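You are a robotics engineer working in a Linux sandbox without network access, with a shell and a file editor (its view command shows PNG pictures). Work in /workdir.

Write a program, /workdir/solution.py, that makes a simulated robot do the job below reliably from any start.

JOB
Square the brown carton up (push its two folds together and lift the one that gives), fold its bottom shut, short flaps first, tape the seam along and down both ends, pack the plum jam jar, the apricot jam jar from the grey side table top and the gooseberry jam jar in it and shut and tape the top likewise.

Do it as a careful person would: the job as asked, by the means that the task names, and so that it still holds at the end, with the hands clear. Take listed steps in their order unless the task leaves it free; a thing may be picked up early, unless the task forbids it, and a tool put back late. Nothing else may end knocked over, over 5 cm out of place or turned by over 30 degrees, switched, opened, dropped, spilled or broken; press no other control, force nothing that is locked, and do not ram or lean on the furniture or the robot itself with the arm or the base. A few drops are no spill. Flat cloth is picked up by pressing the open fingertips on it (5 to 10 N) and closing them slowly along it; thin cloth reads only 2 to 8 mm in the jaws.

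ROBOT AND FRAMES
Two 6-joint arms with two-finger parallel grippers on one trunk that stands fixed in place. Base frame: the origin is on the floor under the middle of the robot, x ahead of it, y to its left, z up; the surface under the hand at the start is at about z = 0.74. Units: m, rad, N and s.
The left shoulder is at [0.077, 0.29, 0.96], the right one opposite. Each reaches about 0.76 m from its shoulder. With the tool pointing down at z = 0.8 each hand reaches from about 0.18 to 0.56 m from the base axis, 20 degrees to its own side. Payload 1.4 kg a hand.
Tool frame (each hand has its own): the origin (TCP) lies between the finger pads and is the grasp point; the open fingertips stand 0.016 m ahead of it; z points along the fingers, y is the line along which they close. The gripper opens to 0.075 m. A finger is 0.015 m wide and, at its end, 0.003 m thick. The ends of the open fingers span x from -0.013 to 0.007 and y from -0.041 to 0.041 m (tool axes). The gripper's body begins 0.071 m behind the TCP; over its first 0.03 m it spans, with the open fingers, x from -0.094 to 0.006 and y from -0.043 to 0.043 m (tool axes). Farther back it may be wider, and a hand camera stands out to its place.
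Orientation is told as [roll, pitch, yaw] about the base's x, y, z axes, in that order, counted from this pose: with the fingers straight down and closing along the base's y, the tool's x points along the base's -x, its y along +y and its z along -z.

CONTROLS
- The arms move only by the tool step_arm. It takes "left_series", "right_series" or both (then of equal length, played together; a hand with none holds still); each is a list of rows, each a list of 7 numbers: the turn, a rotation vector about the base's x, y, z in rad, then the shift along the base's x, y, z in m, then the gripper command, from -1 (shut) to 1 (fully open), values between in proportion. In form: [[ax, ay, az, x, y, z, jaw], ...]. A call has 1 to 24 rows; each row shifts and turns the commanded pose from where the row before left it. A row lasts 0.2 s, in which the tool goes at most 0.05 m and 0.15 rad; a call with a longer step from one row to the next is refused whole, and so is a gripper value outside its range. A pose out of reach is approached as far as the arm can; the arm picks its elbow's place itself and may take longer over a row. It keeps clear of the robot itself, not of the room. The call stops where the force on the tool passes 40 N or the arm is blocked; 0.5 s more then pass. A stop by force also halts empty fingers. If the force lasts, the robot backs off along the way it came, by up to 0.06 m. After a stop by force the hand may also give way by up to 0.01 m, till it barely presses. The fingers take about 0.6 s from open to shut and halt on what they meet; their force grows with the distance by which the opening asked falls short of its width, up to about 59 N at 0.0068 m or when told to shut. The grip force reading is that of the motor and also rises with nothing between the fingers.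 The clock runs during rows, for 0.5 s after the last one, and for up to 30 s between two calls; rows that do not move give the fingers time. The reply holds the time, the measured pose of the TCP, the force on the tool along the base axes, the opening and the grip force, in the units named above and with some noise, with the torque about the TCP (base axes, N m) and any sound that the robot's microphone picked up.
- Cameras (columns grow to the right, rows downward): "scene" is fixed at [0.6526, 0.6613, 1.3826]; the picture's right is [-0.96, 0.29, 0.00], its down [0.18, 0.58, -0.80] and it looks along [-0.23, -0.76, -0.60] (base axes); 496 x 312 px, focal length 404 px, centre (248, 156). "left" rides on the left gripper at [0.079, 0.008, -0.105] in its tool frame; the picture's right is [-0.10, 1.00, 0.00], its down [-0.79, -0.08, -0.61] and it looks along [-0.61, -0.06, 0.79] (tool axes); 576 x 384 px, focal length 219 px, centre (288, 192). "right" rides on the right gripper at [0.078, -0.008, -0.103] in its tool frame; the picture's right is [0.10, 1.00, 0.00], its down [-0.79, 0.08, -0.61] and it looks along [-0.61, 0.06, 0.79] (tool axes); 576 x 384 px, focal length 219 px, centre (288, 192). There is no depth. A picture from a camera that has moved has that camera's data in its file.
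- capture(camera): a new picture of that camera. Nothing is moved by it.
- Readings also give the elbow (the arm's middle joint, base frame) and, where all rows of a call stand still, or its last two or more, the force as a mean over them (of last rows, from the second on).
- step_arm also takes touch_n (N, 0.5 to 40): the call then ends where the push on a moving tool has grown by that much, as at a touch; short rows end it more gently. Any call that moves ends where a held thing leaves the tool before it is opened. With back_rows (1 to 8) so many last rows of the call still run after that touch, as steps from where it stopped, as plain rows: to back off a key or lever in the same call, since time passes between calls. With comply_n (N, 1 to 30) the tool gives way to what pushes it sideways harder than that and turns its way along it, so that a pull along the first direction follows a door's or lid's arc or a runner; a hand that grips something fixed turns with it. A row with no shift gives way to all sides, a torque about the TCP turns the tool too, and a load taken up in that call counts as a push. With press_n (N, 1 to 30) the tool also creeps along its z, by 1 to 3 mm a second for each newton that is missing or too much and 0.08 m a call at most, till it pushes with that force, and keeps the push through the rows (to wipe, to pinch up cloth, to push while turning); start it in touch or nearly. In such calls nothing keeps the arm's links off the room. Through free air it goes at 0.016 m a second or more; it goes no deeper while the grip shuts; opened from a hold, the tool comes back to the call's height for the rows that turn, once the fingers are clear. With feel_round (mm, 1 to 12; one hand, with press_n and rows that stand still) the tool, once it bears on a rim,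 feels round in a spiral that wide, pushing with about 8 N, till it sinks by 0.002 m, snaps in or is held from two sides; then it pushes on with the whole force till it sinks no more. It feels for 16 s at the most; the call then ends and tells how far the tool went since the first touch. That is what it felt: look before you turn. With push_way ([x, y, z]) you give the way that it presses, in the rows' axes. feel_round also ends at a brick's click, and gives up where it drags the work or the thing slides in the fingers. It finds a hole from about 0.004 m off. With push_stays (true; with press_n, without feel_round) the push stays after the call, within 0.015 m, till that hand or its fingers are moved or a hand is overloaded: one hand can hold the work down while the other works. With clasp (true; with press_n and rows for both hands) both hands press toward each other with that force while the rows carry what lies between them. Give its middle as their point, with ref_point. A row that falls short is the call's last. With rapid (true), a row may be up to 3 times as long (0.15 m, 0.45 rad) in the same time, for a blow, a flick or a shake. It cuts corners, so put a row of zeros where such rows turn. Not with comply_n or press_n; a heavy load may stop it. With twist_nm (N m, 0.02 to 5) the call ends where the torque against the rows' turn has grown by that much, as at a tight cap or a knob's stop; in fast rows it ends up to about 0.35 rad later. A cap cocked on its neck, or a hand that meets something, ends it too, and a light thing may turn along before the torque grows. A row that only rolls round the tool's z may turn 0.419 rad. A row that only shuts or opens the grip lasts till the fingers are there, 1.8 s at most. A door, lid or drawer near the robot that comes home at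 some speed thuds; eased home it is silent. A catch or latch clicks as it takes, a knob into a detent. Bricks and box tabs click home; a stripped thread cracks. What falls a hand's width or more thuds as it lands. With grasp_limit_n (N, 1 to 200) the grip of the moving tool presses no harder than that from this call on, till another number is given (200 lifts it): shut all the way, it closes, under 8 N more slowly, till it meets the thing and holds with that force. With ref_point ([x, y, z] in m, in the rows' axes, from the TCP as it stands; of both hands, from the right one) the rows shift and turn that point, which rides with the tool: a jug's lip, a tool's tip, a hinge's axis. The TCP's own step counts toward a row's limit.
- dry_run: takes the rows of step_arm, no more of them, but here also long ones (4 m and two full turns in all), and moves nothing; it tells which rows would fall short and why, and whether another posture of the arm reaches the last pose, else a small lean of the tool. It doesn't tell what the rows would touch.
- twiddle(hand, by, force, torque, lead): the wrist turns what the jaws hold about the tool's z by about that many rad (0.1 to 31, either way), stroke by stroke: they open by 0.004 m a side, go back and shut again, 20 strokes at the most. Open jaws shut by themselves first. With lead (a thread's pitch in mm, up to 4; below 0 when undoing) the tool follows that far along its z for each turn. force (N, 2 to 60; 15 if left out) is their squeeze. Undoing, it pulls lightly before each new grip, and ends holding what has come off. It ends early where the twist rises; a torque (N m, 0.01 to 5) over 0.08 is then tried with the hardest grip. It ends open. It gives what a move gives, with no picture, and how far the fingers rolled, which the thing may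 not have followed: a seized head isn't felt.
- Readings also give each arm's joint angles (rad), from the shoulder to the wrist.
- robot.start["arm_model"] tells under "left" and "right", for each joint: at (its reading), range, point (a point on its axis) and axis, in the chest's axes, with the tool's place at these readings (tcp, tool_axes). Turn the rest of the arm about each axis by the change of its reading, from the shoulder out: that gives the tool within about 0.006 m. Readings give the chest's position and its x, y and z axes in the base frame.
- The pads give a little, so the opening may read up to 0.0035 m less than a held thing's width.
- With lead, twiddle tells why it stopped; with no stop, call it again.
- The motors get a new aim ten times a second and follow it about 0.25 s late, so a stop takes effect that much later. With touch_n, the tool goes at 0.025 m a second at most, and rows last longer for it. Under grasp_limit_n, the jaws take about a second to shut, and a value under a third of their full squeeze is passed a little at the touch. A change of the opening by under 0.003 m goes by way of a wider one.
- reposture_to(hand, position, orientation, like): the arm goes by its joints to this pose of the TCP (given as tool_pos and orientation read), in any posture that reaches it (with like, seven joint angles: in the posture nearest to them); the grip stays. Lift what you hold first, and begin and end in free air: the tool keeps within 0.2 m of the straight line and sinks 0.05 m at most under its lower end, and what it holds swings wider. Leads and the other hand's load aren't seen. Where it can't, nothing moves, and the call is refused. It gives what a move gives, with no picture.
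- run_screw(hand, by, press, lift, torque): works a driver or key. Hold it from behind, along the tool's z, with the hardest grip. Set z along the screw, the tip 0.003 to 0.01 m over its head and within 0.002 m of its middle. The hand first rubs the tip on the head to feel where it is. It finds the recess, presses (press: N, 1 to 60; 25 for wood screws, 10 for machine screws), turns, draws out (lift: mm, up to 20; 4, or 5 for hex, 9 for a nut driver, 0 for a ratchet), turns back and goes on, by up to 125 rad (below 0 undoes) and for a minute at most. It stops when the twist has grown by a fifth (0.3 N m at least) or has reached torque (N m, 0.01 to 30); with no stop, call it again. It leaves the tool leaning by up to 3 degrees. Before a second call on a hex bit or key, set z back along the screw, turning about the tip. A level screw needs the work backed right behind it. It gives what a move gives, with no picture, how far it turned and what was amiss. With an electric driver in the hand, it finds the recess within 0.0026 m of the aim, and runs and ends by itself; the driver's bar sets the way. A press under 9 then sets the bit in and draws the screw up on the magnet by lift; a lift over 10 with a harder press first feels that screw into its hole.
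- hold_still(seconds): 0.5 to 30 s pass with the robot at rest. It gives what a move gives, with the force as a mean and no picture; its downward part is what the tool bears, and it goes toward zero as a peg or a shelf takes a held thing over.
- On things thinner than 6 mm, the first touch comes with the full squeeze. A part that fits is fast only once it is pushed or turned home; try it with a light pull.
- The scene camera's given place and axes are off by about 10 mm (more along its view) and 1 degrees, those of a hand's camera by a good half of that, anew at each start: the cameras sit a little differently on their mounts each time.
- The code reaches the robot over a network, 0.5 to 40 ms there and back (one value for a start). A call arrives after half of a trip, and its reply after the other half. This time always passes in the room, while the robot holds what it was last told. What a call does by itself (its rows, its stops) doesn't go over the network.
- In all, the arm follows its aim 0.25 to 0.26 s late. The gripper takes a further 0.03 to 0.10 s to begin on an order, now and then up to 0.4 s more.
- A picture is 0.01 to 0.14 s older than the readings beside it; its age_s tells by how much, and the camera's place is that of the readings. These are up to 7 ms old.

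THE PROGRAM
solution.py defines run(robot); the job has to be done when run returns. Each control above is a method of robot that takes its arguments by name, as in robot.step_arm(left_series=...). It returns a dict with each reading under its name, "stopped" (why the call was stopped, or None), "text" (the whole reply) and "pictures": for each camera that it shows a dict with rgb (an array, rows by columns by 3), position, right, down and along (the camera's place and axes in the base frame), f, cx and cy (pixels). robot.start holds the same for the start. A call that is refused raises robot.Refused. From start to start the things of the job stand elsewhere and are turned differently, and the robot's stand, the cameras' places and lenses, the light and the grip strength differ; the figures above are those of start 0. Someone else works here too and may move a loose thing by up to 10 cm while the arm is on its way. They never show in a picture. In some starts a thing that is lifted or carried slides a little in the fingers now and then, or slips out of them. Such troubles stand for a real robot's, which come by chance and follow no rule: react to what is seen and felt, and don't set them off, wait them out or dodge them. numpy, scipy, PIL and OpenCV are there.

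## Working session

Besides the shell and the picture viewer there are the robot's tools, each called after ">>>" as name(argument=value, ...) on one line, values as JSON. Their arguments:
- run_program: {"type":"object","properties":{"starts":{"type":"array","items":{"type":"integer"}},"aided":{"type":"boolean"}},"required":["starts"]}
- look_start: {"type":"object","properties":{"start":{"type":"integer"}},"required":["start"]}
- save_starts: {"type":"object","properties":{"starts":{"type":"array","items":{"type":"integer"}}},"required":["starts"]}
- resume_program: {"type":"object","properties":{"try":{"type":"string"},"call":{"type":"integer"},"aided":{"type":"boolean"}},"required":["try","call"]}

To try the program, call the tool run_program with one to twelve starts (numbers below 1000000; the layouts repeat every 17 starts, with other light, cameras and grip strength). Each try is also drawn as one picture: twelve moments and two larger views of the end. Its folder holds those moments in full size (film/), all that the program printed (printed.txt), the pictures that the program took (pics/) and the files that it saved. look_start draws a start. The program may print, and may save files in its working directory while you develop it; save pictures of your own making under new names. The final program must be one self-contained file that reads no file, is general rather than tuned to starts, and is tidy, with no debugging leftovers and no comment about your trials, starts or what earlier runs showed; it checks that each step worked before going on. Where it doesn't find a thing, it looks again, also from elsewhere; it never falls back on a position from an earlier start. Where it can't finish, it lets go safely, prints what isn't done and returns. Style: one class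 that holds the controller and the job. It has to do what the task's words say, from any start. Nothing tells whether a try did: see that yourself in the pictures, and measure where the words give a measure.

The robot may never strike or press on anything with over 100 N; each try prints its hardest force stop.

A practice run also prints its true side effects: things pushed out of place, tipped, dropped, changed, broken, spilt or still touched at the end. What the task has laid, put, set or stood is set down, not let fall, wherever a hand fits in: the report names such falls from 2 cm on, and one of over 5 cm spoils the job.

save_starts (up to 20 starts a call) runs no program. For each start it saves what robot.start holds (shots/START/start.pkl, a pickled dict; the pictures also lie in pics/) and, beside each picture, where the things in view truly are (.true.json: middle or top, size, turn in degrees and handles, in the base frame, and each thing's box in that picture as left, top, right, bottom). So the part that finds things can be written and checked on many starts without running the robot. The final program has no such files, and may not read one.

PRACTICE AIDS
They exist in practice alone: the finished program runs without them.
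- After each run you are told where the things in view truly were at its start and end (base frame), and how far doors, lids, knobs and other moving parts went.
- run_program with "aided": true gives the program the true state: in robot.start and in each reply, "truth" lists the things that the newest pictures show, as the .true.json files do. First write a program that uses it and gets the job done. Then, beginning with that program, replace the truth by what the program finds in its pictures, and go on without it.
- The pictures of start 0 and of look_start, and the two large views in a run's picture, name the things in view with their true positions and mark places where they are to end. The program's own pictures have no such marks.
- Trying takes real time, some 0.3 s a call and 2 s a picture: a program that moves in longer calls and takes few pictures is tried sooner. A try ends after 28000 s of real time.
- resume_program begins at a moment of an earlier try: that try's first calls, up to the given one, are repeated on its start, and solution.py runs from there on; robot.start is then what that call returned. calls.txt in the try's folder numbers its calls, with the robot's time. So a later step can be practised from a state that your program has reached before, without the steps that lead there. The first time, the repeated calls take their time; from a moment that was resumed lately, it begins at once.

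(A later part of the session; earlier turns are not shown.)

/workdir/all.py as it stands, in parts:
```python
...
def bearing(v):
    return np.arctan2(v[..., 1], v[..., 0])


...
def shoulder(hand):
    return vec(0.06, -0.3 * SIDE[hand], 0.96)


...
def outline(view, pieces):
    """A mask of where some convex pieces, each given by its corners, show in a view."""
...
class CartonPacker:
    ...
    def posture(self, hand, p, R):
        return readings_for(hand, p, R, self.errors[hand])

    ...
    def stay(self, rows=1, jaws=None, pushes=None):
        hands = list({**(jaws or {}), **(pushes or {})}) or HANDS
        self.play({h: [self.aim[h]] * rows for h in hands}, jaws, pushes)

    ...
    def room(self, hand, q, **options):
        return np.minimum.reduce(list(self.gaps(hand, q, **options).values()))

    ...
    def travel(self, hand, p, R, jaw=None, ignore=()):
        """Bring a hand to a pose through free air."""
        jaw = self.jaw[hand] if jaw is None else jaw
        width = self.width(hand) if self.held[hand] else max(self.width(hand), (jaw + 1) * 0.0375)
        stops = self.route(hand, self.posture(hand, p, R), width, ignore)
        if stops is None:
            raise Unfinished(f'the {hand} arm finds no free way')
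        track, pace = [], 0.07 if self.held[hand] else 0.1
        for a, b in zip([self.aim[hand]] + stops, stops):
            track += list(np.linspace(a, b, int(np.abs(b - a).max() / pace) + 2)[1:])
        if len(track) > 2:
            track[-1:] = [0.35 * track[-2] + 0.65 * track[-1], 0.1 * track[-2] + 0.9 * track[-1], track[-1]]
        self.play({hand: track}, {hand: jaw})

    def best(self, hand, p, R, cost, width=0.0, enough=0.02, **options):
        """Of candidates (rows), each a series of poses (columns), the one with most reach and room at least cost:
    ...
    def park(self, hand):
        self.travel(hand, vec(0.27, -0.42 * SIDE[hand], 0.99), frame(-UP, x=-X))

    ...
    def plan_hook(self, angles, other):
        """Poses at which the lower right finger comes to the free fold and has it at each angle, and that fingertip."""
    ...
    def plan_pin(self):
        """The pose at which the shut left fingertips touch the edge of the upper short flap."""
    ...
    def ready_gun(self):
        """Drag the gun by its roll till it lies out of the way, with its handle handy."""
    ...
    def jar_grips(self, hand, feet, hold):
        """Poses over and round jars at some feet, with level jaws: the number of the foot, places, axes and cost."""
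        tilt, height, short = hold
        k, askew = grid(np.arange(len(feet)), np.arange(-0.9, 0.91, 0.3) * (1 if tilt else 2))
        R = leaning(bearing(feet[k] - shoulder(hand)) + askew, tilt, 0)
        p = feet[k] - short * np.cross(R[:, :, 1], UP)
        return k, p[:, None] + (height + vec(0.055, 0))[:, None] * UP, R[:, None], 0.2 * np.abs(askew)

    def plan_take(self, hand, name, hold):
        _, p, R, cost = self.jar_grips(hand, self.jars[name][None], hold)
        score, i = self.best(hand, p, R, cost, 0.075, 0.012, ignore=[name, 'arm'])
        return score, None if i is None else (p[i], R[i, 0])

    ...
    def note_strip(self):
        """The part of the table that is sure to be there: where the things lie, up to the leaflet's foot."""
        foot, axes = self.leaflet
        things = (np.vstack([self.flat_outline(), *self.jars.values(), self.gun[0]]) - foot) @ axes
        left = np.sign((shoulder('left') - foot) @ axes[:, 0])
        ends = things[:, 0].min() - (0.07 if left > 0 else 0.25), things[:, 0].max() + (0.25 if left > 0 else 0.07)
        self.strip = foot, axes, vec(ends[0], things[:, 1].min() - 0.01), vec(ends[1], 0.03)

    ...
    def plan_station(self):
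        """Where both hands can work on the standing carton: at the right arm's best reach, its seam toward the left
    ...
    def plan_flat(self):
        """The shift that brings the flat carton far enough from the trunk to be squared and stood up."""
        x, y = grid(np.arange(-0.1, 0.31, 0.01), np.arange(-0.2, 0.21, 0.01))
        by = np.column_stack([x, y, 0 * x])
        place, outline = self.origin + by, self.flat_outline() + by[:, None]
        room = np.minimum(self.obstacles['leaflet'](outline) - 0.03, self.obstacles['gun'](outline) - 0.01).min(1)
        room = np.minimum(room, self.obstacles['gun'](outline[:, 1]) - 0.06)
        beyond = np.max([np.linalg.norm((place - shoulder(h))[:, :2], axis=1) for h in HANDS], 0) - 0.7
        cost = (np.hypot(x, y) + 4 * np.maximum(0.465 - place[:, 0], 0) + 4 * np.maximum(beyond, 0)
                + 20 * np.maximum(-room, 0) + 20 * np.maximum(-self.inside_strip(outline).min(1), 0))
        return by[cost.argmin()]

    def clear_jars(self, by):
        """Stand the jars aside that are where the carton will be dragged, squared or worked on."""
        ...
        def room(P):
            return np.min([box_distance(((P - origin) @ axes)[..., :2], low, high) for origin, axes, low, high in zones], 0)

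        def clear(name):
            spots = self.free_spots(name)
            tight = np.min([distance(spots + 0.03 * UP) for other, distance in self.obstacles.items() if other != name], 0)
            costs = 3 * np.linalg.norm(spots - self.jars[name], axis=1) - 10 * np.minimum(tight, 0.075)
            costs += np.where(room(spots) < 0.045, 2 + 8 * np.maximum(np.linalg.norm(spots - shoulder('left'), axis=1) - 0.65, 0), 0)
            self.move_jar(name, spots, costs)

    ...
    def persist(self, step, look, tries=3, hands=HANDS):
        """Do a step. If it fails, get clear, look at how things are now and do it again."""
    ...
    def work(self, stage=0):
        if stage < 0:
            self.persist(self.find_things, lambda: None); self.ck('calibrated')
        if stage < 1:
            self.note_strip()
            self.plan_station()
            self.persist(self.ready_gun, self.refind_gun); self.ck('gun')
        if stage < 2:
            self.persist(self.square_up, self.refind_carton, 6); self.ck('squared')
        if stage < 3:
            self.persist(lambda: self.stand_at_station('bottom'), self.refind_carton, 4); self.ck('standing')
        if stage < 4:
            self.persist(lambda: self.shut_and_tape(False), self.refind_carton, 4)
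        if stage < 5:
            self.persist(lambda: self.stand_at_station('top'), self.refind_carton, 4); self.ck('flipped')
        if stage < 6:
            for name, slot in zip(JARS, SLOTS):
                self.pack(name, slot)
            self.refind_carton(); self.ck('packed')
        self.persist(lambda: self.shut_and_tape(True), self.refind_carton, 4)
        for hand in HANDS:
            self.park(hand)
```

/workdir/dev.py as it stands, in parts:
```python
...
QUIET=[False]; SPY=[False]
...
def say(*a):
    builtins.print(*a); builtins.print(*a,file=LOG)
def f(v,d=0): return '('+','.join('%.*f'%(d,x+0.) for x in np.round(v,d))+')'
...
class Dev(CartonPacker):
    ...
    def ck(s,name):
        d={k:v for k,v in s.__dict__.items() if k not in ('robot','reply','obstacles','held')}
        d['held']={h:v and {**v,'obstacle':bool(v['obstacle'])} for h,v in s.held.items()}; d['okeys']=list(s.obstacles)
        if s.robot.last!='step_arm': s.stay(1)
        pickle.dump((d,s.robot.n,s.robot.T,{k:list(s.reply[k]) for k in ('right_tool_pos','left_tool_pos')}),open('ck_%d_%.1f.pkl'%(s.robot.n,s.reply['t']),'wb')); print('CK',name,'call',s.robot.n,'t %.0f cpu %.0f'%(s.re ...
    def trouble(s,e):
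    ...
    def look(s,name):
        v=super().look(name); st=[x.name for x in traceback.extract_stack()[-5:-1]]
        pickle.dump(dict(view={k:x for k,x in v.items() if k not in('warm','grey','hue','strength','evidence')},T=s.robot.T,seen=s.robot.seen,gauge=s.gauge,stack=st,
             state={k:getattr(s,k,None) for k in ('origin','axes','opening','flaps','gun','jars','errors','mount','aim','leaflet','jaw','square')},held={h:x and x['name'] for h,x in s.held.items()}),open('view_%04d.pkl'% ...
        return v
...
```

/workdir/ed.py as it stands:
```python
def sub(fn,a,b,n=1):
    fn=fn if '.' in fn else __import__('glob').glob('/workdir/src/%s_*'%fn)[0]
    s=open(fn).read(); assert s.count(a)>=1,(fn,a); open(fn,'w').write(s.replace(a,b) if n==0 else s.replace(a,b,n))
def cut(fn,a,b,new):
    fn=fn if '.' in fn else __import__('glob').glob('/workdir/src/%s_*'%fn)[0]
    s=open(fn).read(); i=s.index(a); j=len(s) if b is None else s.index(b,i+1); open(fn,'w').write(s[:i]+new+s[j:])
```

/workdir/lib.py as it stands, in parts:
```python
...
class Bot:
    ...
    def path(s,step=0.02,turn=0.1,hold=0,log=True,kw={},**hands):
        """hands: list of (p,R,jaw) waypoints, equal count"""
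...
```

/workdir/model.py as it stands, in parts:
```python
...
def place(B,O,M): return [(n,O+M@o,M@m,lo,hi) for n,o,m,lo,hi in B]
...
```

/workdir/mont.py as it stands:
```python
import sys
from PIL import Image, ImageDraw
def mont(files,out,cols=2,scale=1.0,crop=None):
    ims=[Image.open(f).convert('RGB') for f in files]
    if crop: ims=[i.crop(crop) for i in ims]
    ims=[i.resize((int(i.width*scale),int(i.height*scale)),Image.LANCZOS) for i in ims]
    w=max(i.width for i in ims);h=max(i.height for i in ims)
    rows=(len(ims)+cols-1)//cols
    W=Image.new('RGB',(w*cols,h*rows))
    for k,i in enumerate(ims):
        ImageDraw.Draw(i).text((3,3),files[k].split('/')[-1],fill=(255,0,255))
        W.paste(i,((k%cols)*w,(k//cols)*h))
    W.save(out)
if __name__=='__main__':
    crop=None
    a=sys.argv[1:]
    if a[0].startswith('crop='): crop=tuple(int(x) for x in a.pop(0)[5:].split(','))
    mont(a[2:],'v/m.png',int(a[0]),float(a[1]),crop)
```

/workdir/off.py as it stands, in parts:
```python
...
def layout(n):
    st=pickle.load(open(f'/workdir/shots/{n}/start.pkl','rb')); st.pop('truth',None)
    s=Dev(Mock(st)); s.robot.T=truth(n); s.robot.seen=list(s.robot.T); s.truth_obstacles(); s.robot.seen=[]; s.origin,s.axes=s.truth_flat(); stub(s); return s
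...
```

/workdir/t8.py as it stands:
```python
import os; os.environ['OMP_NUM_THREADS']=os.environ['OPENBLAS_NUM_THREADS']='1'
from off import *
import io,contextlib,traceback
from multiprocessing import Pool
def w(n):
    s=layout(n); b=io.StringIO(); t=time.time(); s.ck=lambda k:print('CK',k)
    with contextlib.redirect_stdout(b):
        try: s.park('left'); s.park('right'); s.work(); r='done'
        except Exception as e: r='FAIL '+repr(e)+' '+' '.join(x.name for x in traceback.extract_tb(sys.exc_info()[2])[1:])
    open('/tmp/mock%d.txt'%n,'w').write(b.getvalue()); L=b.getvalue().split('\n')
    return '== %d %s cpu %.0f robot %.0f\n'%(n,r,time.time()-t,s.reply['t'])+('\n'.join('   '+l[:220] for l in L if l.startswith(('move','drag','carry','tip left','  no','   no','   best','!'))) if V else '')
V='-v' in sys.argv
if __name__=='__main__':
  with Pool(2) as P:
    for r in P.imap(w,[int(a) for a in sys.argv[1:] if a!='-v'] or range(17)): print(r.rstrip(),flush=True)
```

```bash
cd /workdir; cat > t22.py <<'E'
import os; os.environ['OMP_NUM_THREADS']=os.environ['OPENBLAS_NUM_THREADS']='1'
from off import *
import builtins; P=builtins.print
QUIET[0]=True
for n in range(17):
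    s=layout(n); s.note_strip(); s.plan_station(); s.park('left'); s.park('right'); s.ready_gun()
    for k in JARS: del s.obstacles[k]
    by=s.plan_flat(); o0=s.origin; out=''
    for extra in (0,0.02,0.04):
        s.origin=o0+(by if np.linalg.norm(by)>0.025 else 0)+extra*X; sc=[]
        b=s.best; s.best=lambda *a,**k:(sc.append(b(*a,**k)),sc[-1])[1]
        try: s.plan_hook(np.radians([2,2,5,9,13,17,22,31,46,60,75,90,105,120,135]),s.posture('left',*s.plan_pin()))
        except Unfinished: pass
        s.best=b; out+=' | x%.3f fold%s '%(s.origin[0],f(s.at(-0.24,0,0)[:2],3))+' '.join('%.2f'%x[0] for x in sc)
    P(n,'yaw %.0f'%np.degrees(bearing(s.axes[:,0])),f(by[:2],2),out)
E
python3 t22.py
```

```text
0 yaw 45 (0.04,0.00)  | x0.465 fold(0.295,-0.289) 0.50 1.30 | x0.485 fold(0.315,-0.289) 0.50 1.56 | x0.505 fold(0.335,-0.289) 0.50 1.60
1 yaw 47 (0.03,0.00)  | x0.470 fold(0.306,-0.342) 0.50 1.41 | x0.490 fold(0.326,-0.342) 0.50 1.60 | x0.510 fold(0.346,-0.342) 0.50 1.60
2 yaw 77 (-0.01,0.15)  | x0.426 fold(0.372,0.028) -0.02 0.84 | x0.446 fold(0.392,0.028) 0.20 0.71 | x0.466 fold(0.412,0.028) 0.36 0.60
3 yaw 45 (0.04,0.03)  | x0.468 fold(0.298,-0.440) 0.50 1.32 | x0.488 fold(0.318,-0.440) 0.50 1.60 | x0.508 fold(0.338,-0.440) 0.50 1.60
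4 yaw 48 (0.10,0.00)  | x0.470 fold(0.310,-0.229) 0.50 1.46 | x0.490 fold(0.330,-0.229) 0.50 1.60 | x0.510 fold(0.350,-0.229) 0.50 1.60
5 yaw 47 (0.15,0.08)  | x0.465 fold(0.301,-0.416) 0.50 1.32 | x0.485 fold(0.321,-0.416) 0.50 1.60 | x0.505 fold(0.341,-0.416) 0.50 1.60
6 yaw 47 (0.21,0.13)  | x0.467 fold(0.303,-0.213) 0.50 1.40 | x0.487 fold(0.323,-0.213) 0.50 1.60 | x0.507 fold(0.343,-0.213) 0.50 1.60
7 yaw 45 (0.11,0.02)  | x0.467 fold(0.297,-0.308) 0.50 1.30 | x0.487 fold(0.317,-0.308) 0.50 1.60 | x0.507 fold(0.337,-0.308) 0.50 1.60
8 yaw 45 (0.04,0.00)  | x0.468 fold(0.298,-0.399) 0.50 1.32 | x0.488 fold(0.318,-0.399) 0.50 1.60 | x0.508 fold(0.338,-0.399) 0.50 1.60
9 yaw 45 (0.00,0.00)  | x0.463 fold(0.293,-0.364) 0.50 1.22 | x0.483 fold(0.313,-0.364) 0.50 1.52 | x0.503 fold(0.333,-0.364) 0.50 1.60
10 yaw 45 (0.04,0.03)  | x0.468 fold(0.298,-0.440) 0.50 1.32 | x0.488 fold(0.318,-0.440) 0.50 1.60 | x0.508 fold(0.338,-0.440) 0.50 1.60
11 yaw 22 (0.02,0.03)  | x0.464 fold(0.241,-0.199) 0.50 -inf | x0.484 fold(0.261,-0.199) 0.50 0.89 | x0.504 fold(0.281,-0.199) 0.50 1.40
12 yaw 32 (0.13,0.07)  | x0.464 fold(0.261,-0.230) 0.50 0.72 | x0.484 fold(0.281,-0.230) 0.50 1.18 | x0.504 fold(0.301,-0.230) 0.50 1.50
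13 yaw 27 (0.05,0.02)  | x0.462 fold(0.248,-0.376) 0.50 0.16 | x0.482 fold(0.268,-0.376) 0.50 1.08 | x0.502 fold(0.288,-0.376) 0.50 1.44
14 yaw 45 (0.04,0.00)  | x0.468 fold(0.298,-0.399) 0.50 1.32 | x0.488 fold(0.318,-0.399) 0.50 1.60 | x0.508 fold(0.338,-0.399) 0.50 1.60
15 yaw 39 (0.04,0.01)  | x0.468 fold(0.282,-0.283) 0.50 1.13 | x0.488 fold(0.302,-0.283) 0.50 1.44 | x0.508 fold(0.322,-0.283) 0.50 1.60
16 yaw 39 (0.05,0.04)  | x0.466 fold(0.280,-0.375) 0.50 1.10 | x0.486 fold(0.300,-0.375) 0.50 1.42 | x0.506 fold(0.320,-0.375) 0.50 1.60
```

```bash
cd /workdir; ls shots/14/pics; python3 mont.py 2 1.6 shots/14/pics/000_scene.png shots/4/pics/000_scene.png shots/11/pics/000_scene.png shots/6/pics/000_scene.png
```

```text
000_left.json
000_left.png
000_left.true.json
000_right.json
000_right.png
000_right.true.json
000_scene.json
000_scene.png
000_scene.true.json
```

View /workdir/v/m.png

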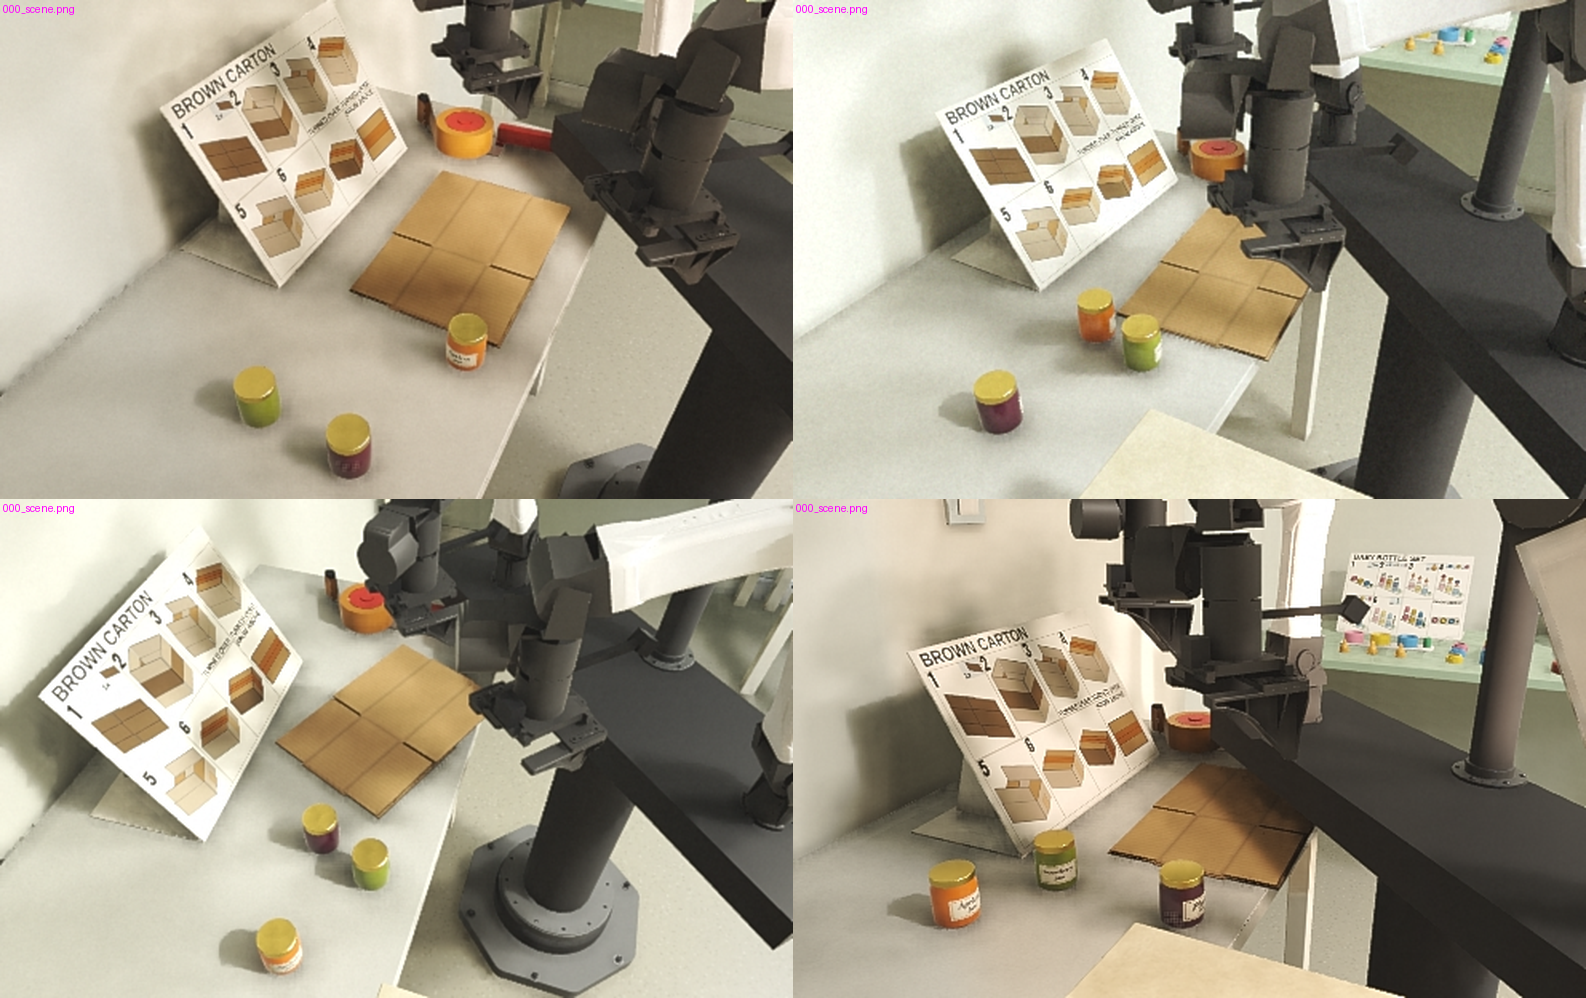

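```bash
cd /workdir; python3 - <<'E'
from ed import *
sub('h',"4 * np.maximum(0.465 - place[:, 0], 0)","4 * np.maximum(np.maximum(0.465 - place[:, 0], 0.305 - outline[:, 1, 0]), 0)")
E
cat > t23.py <<'E'
import os; os.environ['OMP_NUM_THREADS']=os.environ['OPENBLAS_NUM_THREADS']='1'
from off import *
import builtins; P=builtins.print
QUIET[0]=True
s=layout(int(sys.argv[1])); s.note_strip(); s.plan_station(); s.park('left'); s.park('right'); s.ready_gun()
name=sys.argv[2]; L=lambda p:(p-s.leaflet[0])@s.leaflet[1]
P('strip',s.strip[2:], 'station',f(L(s.station[0]),2),{k:f(L(v),2) for k,v in s.jars.items()})
def mv(name,spots,costs):
    for hand in HANDS: P(hand,''.join('x' if s.plan_take(hand,name,h)[1] else '.' for h in HOLDS))
    for sp,c in zip(spots,costs):
        if c<1 and L(sp)[0]<0:
            o=[''.join('x' if s.best(hand,*s.jar_grips(hand,sp[None],h)[1:],0.075,ignore=[name,'arm'])[1] is not None else '.' for h in HOLDS) for hand in HANDS]
            if 'x' in o[0]+o[1]: P(f(L(sp)[:2],3),'%.2f'%c,o)
    raise SystemExit
s.move_jar=mv; s.clear_jars(s.plan_flat())
E
python3 t23.py 14 apricot | head -40
```

```text
strip (array([-0.6559, -0.3409]), array([0.3585, 0.03  ])) station (-0.13,-0.23,0.00) {'plum': '(-0.41,-0.24,0.00)', 'apricot': '(-0.20,-0.30,0.00)', 'gooseberry': '(-0.40,-0.10,0.00)'}
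left .xxxxx
right xxxxxx
(-0.516,-0.251) 0.20 ['....x.', '......']
(-0.491,-0.251) 0.27 ['....x.', '......']
(-0.491,-0.226) 0.29 ['....xx', '......']
(-0.491,-0.201) 0.24 ['.....x', '......']
(-0.466,-0.176) 0.26 ['.....x', '......']
(-0.366,-0.026) 0.35 ['......', '.....x']
```

```bash
cd /workdir; python3 - <<'E'
from ed import *
sub('h',"""            costs += np.where(room(spots) < 0.045, 2 + 8 * np.maximum(np.linalg.norm(spots - shoulder('left'), axis=1) - 0.65, 0), 0)
""","""            handover = 6 if any(self.plan_take('left', name, hold)[1] for hold in HOLDS[:4]) else 2
            costs += (room(spots) < 0.045) * (handover + 8 * np.maximum(np.linalg.norm(spots - shoulder('left'), axis=1) - 0.65, 0))
""")
sub('c',"""        jaw = self.jaw[hand] if jaw is None else jaw
        width =""","""        jaw = self.jaw[hand] if jaw is None else jaw
        if jaw < self.jaw[hand] - 0.6:
            self.stay(2, jaws={hand: jaw})
        width =""")
E
sed -i "s/if V else '')/if V else '')[:900]/" t8.py
time python3 t8.py -v 5 11 12 13 14 16 2>&1 | grep -v "drag\|tip left"
```

```text
== 5 done cpu 35 robot 952
   move plum right 0.9 (0.542,-0.253,0.740) (0.609,0.041,0.740) 2.71
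   move gooseberry right 0.9 (0.606,-0.074,0.740) (0.681,-0.028,0.740) 3.11
   move apricot right 0.0 (0.470,-0.180,0.740) (0.053,-0.534,0.740) 2.08
   carry right 1.07 back (0.150,-1.678,0.000,0.340,0.015)
   move plum right 0.9 (0.609,0.041,0.740) (0.422,-0.369,0.740) 3.65
   move gooseberry right 0.9 (0.681,-0.028,0.740) (0.422,-0.369,0.740) 3.61
== 11 done cpu 37 robot 953
   move plum left 0.7 (0.580,0.004,0.740) (0.583,0.188,0.740) 3.19
   move gooseberry left 0.4 (0.541,0.090,0.740) (0.494,0.199,0.740) 3.37
   carry right 1.07 back (0.000,-1.207,0.000,0.450,0.015)
   move plum left 0.9 (0.583,0.188,0.740) (0.349,-0.272,0.740) 3.55
   move apricot left 0.9 (0.694,0.144,0.740) (0.349,-0.272,0.740) 3.59
   move gooseberry left 0.9 (0.494,0.199,0.740) (0.349,-0.272,0.740) 3.64
== 12 done cpu 33 robot 971
   move apricot left 0.9 (0.606,-0.069,0.740) (0.688,0.075,0.740) 3.12
   move gooseberry left 0.7 (0.460,-0.079,0.740) (0.633,0.162,0.740) 2.79
   move plum right 0.4 (0.463,0.022,0.740) (0.289,-0.410,0.740) 2.31
   carry right 1.14 back (0.000,-1.379,0.000,0.400,0.015)
   move apricot left 0.9 (0.688,0.075,0.740) (0.340,-0.285,0.740) 3.63
   move gooseberry left 0.7 (0.633,0.162,0.740) (0.340,-0.250,0.740) 3.58
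== 13 done cpu 32 robot 935
   move gooseberry right 1.15 (0.761,-0.177,0.740) (0.750,-0.117,0.740) 2.13
   move apricot right 0.9 (0.651,-0.068,0.740) (0.680,-0.011,0.740) 3.15
   move plum right 0.4 (0.520,-0.158,0.740) (0.468,-0.470,0.740) 2.83
   carry right 1.16 back (0.000,-1.316,0.000,0.390,0.015)
   move apricot right 0.9 (0.680,-0.011,0.740) (0.503,-0.364,0.740) 3.46
   move gooseberry right 1.15 (0.750,-0.117,0.740) (0.521,-0.347,0.740) 2.38
== 14 done cpu 31 robot 916
   move apricot right 0.0 (0.463,-0.077,0.740) (0.150,-0.489,0.740) 1.47
   carry right 1.08 back (0.150,-1.657,0.000,0.340,0.015)
   move plum right 0.9 (0.648,0.025,0.740) (0.398,-0.383,0.740) 3.65
   move gooseberry right 1.05 (0.737,-0.074,0.740) (0.416,-0.400,0.740) 2.43
== 16 done cpu 43 robot 962
   move apricot right 1.15 (0.782,-0.210,0.740) (0.751,-0.103,0.740) 1.86
   move plum right 0.9 (0.561,-0.167,0.740) (0.675,-0.038,0.740) 3.09
   move gooseberry right 0.9 (0.557,-0.038,0.740) (0.616,0.047,0.740) 3.37
   carry right 1.14 back (0.150,-1.530,0.000,0.300,0.015)
   move plum right 0.9 (0.675,-0.038,0.740) (0.396,-0.358,0.740) 3.70
   move apricot right 1.05 (0.751,-0.103,0.740) (0.415,-0.375,0.740) 1.67
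   move gooseberry right 0.9 (0.616,0.047,0.740) (0.396,-0.358,0.740) 3.67
real	1m52.701s
user	3m18.185s
sys	0m10.439s
```

```bash
cd /workdir; cat data.py; cat t17.py; ls runs | tail -8; ls runs/072_start0 | head -40 | tr '\n' ' '
```

```text
from off import *
import io,contextlib
QUIET[0]=True; P=builtins.print
def full(v):
    colour=cv2.GaussianBlur(v['rgb'].astype(np.float32),(0,0),0.5); return {**v,'warm':colour[...,0]-colour[...,2],'grey':colour.mean(2)}
def records(run):
    """views of a run, all placed with the final calibration"""
    R=[]
    for fn in sorted(glob.glob('/workdir/runs/%s/view_*.pkl'%run)):
        d=pickle.load(open(fn,'rb')); d['call']=int(fn[-8:-4]); d['run']=run; R.append(d)
    last=R[-1]
    for d in R:
        d['raw']=d['view']; d['gauge0']=d['gauge']; d['gauge']=last['gauge']
        if d['view']['name']!='scene': d['view']=CartonPacker.placed(type('S',(),{'mount':last['state']['mount']})(),d['view'],last['state']['errors'][d['view']['name']])
    return R
def dev_of(d):
    s=Dev.__new__(Dev); s.__dict__.update({k:(dict(v) if isinstance(v,dict) else v) for k,v in d['state'].items()}); s.gauge=d['gauge']; s.robot=type('R',(),{})(); s.robot.T=d['T']; s.robot.seen=d['seen']; s.obstacles={}; s.random=np.random.default_rng(0); return s
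def carton_groups(run):
    G=[]
    for d in records(run):
        if 'refind_carton' in d['stack']:
            if G and G[-1][-1]['view']['name']!='scene' and d['call']-G[-1][-1]['call']<6 and len(G[-1])<3: G[-1].append(d)
            else: G.append([d])
    out=[]
    for g in G:
        t=dev_of(g[-1]); t.robot.seen=sorted(set(sum([d['seen'] for d in g],[]))); t.truth_carton(); out.append((g,t))
    return out
RUNS=['072_start%d'%n for n in (0,3,4,6,2,10)]
def white(v):
    c=cv2.GaussianBlur(v['rgb'].astype(np.float32),(0,0),0.6)+4; L=np.log(c); a,b=L[...,0]-L[...,1],L[...,1]-L[...,2]
    m=(c[...,1]>90)&(c.max(2)<250)&(np.abs(a)<0.15)&(np.abs(b)<0.3)
    return a-np.median(a[m]),b-np.median(b[m]),c.max(2),(np.median(a[m]),np.median(b[m]),np.median(c.max(2)[m]))
def mask_of(v,pieces):
    m=np.zeros(v['rgb'].shape[:2],np.uint8)
    for P in pieces:
        if ((P-v['place'])@v['axes'])[:,2].min()>0.03: cv2.fillConvexPoly(m,cv2.convexHull(np.round((project(v,P)-.5)*16).astype(np.int32)),1,8,4)
    return m
def cyl(c,r,z0,z1): return np.array([c+r*heading(a)+z*UP for a in np.arange(12)*np.pi/6 for z in (z0,z1)])
from data import *
def report(tag,s,V,jars=True):
    T=s.robot.T; t0=time.time(); o,a=s.truth_flat(); o,a=s.cal(o),s.gauge[0]@a; r=tag
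    if tag[0]!='c':
        ok=s.spot_flat(V); r+=' flat %d %s %.0f'%(ok,f((s.origin-o)[:2]*1000),np.degrees(rotvec(s.axes@a.T)[2]))
    else: s.origin,s.axes=o,a
    ok=s.spot_leaflet(V); t=T['carton leaflet']; M=s.gauge[0]@turn(UP*np.radians(t['yaw'])); foot=s.cal(vec(*t['centre'][:2],.74))-0.0965*M[:,1]
    r+=' |leaf %d %s %.0f'%(ok,f((s.leaflet[0]-foot)[:2]*1000),np.degrees(rotvec(s.leaflet[1]@M.T)[2]))
    if jars:
        ok=s.spot_gun(V); r+=' |gun %s '%f(np.array(s.sure),2)
        if ok: p,A=s.truth_gun(); r+='%s %.1f'%(f((s.gun[0]-p)[:2]*1000,1),np.degrees(rotvec(s.gun[1]@A.T)[2]))
        for n in JARS:
            ok=s.spot_jar(n,V); r+=' |'+n[0]+(f((s.jars[n]-s.cal(T[n+' jam jar']['centre']))[:2]*1000)+f(np.array(s.sure),1) if ok else '-')
    LOG.flush(); L=open('log.txt').read().split('\n'); P(r,'%.1fs'%(time.time()-t0),'' if tag[0]=='c' else L[-3][10:],L[-2][13:])
if __name__=='__main__':
  for n in range(17):
    s=layout(n); s.flaps={}; report('s%d'%n,s,[coloured(s.raw_view(s.robot.start,'scene'))],False)
  for run in RUNS:
    R=records(run); s=dev_of(R[16]); s.gauge=(np.eye(3),0); s.flaps={}; report('p'+run[9:],s,[coloured(R[0]['view'])])
    s.gauge=R[-1]['gauge']; report('c'+run[9:],s,[coloured(d['view']) for d in R[1:17]])
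070_start0
071_start0
072_start0
072_start10
072_start2
072_start3
072_start4
072_start6
calls.txt ck_115_215.4.pkl ck_159_298.4.pkl ck_160_299.1.pkl ck_60_119.7.pkl film film.png log.txt pics printed.txt solution.py view_0003.pkl view_0007.pkl view_0010.pkl view_0013.pkl view_0016.pkl view_0020.pkl view_0023.pkl view_0026.pkl view_0029.pkl view_0035.pkl view_0038.pkl view_0041.pkl view_0044.pkl view_0047.pkl view_0050.pkl view_0054.pkl view_0057.pkl view_0063.pkl view_0076.pkl view_0080.pkl view_0094.pkl view_0114.pkl view_0133.pkl view_0137.pkl view_0142.pkl view_0145.pkl view_0154.pkl view_0157.pkl view_0158.pkl 
```

```bash
cd /workdir; cat > solution.py <<'E'
import os; os.environ['OMP_NUM_THREADS']=os.environ['OPENBLAS_NUM_THREADS']='1'
import sys; sys.path.insert(0,'/workdir')
from dev import *
cv2.setNumThreads(1)
def run(robot):
    QUIET[0]=True
    s=Dev(robot)
    try:
        s.persist(s.find_things, lambda: None); s.ck('calibrated')
        s.note_strip(); s.plan_station()
        s.persist(s.ready_gun, s.refind_gun); s.ck('gun')
        s.persist(s.square_up, s.refind_carton, 3); s.ck('squared')
    except Exception as e:
        say('FAIL',repr(e),' '.join('%s:%d'%(x.name,x.lineno) for x in traceback.extract_tb(sys.exc_info()[2])[1:]),'call',s.robot.n)
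        for c in ('scene','left','right'): s.look(c)
    say(' '.join(getattr(s,'cks',[])),'cpu %.0f'%time.process_time())
E
```

```text
(no output)
```

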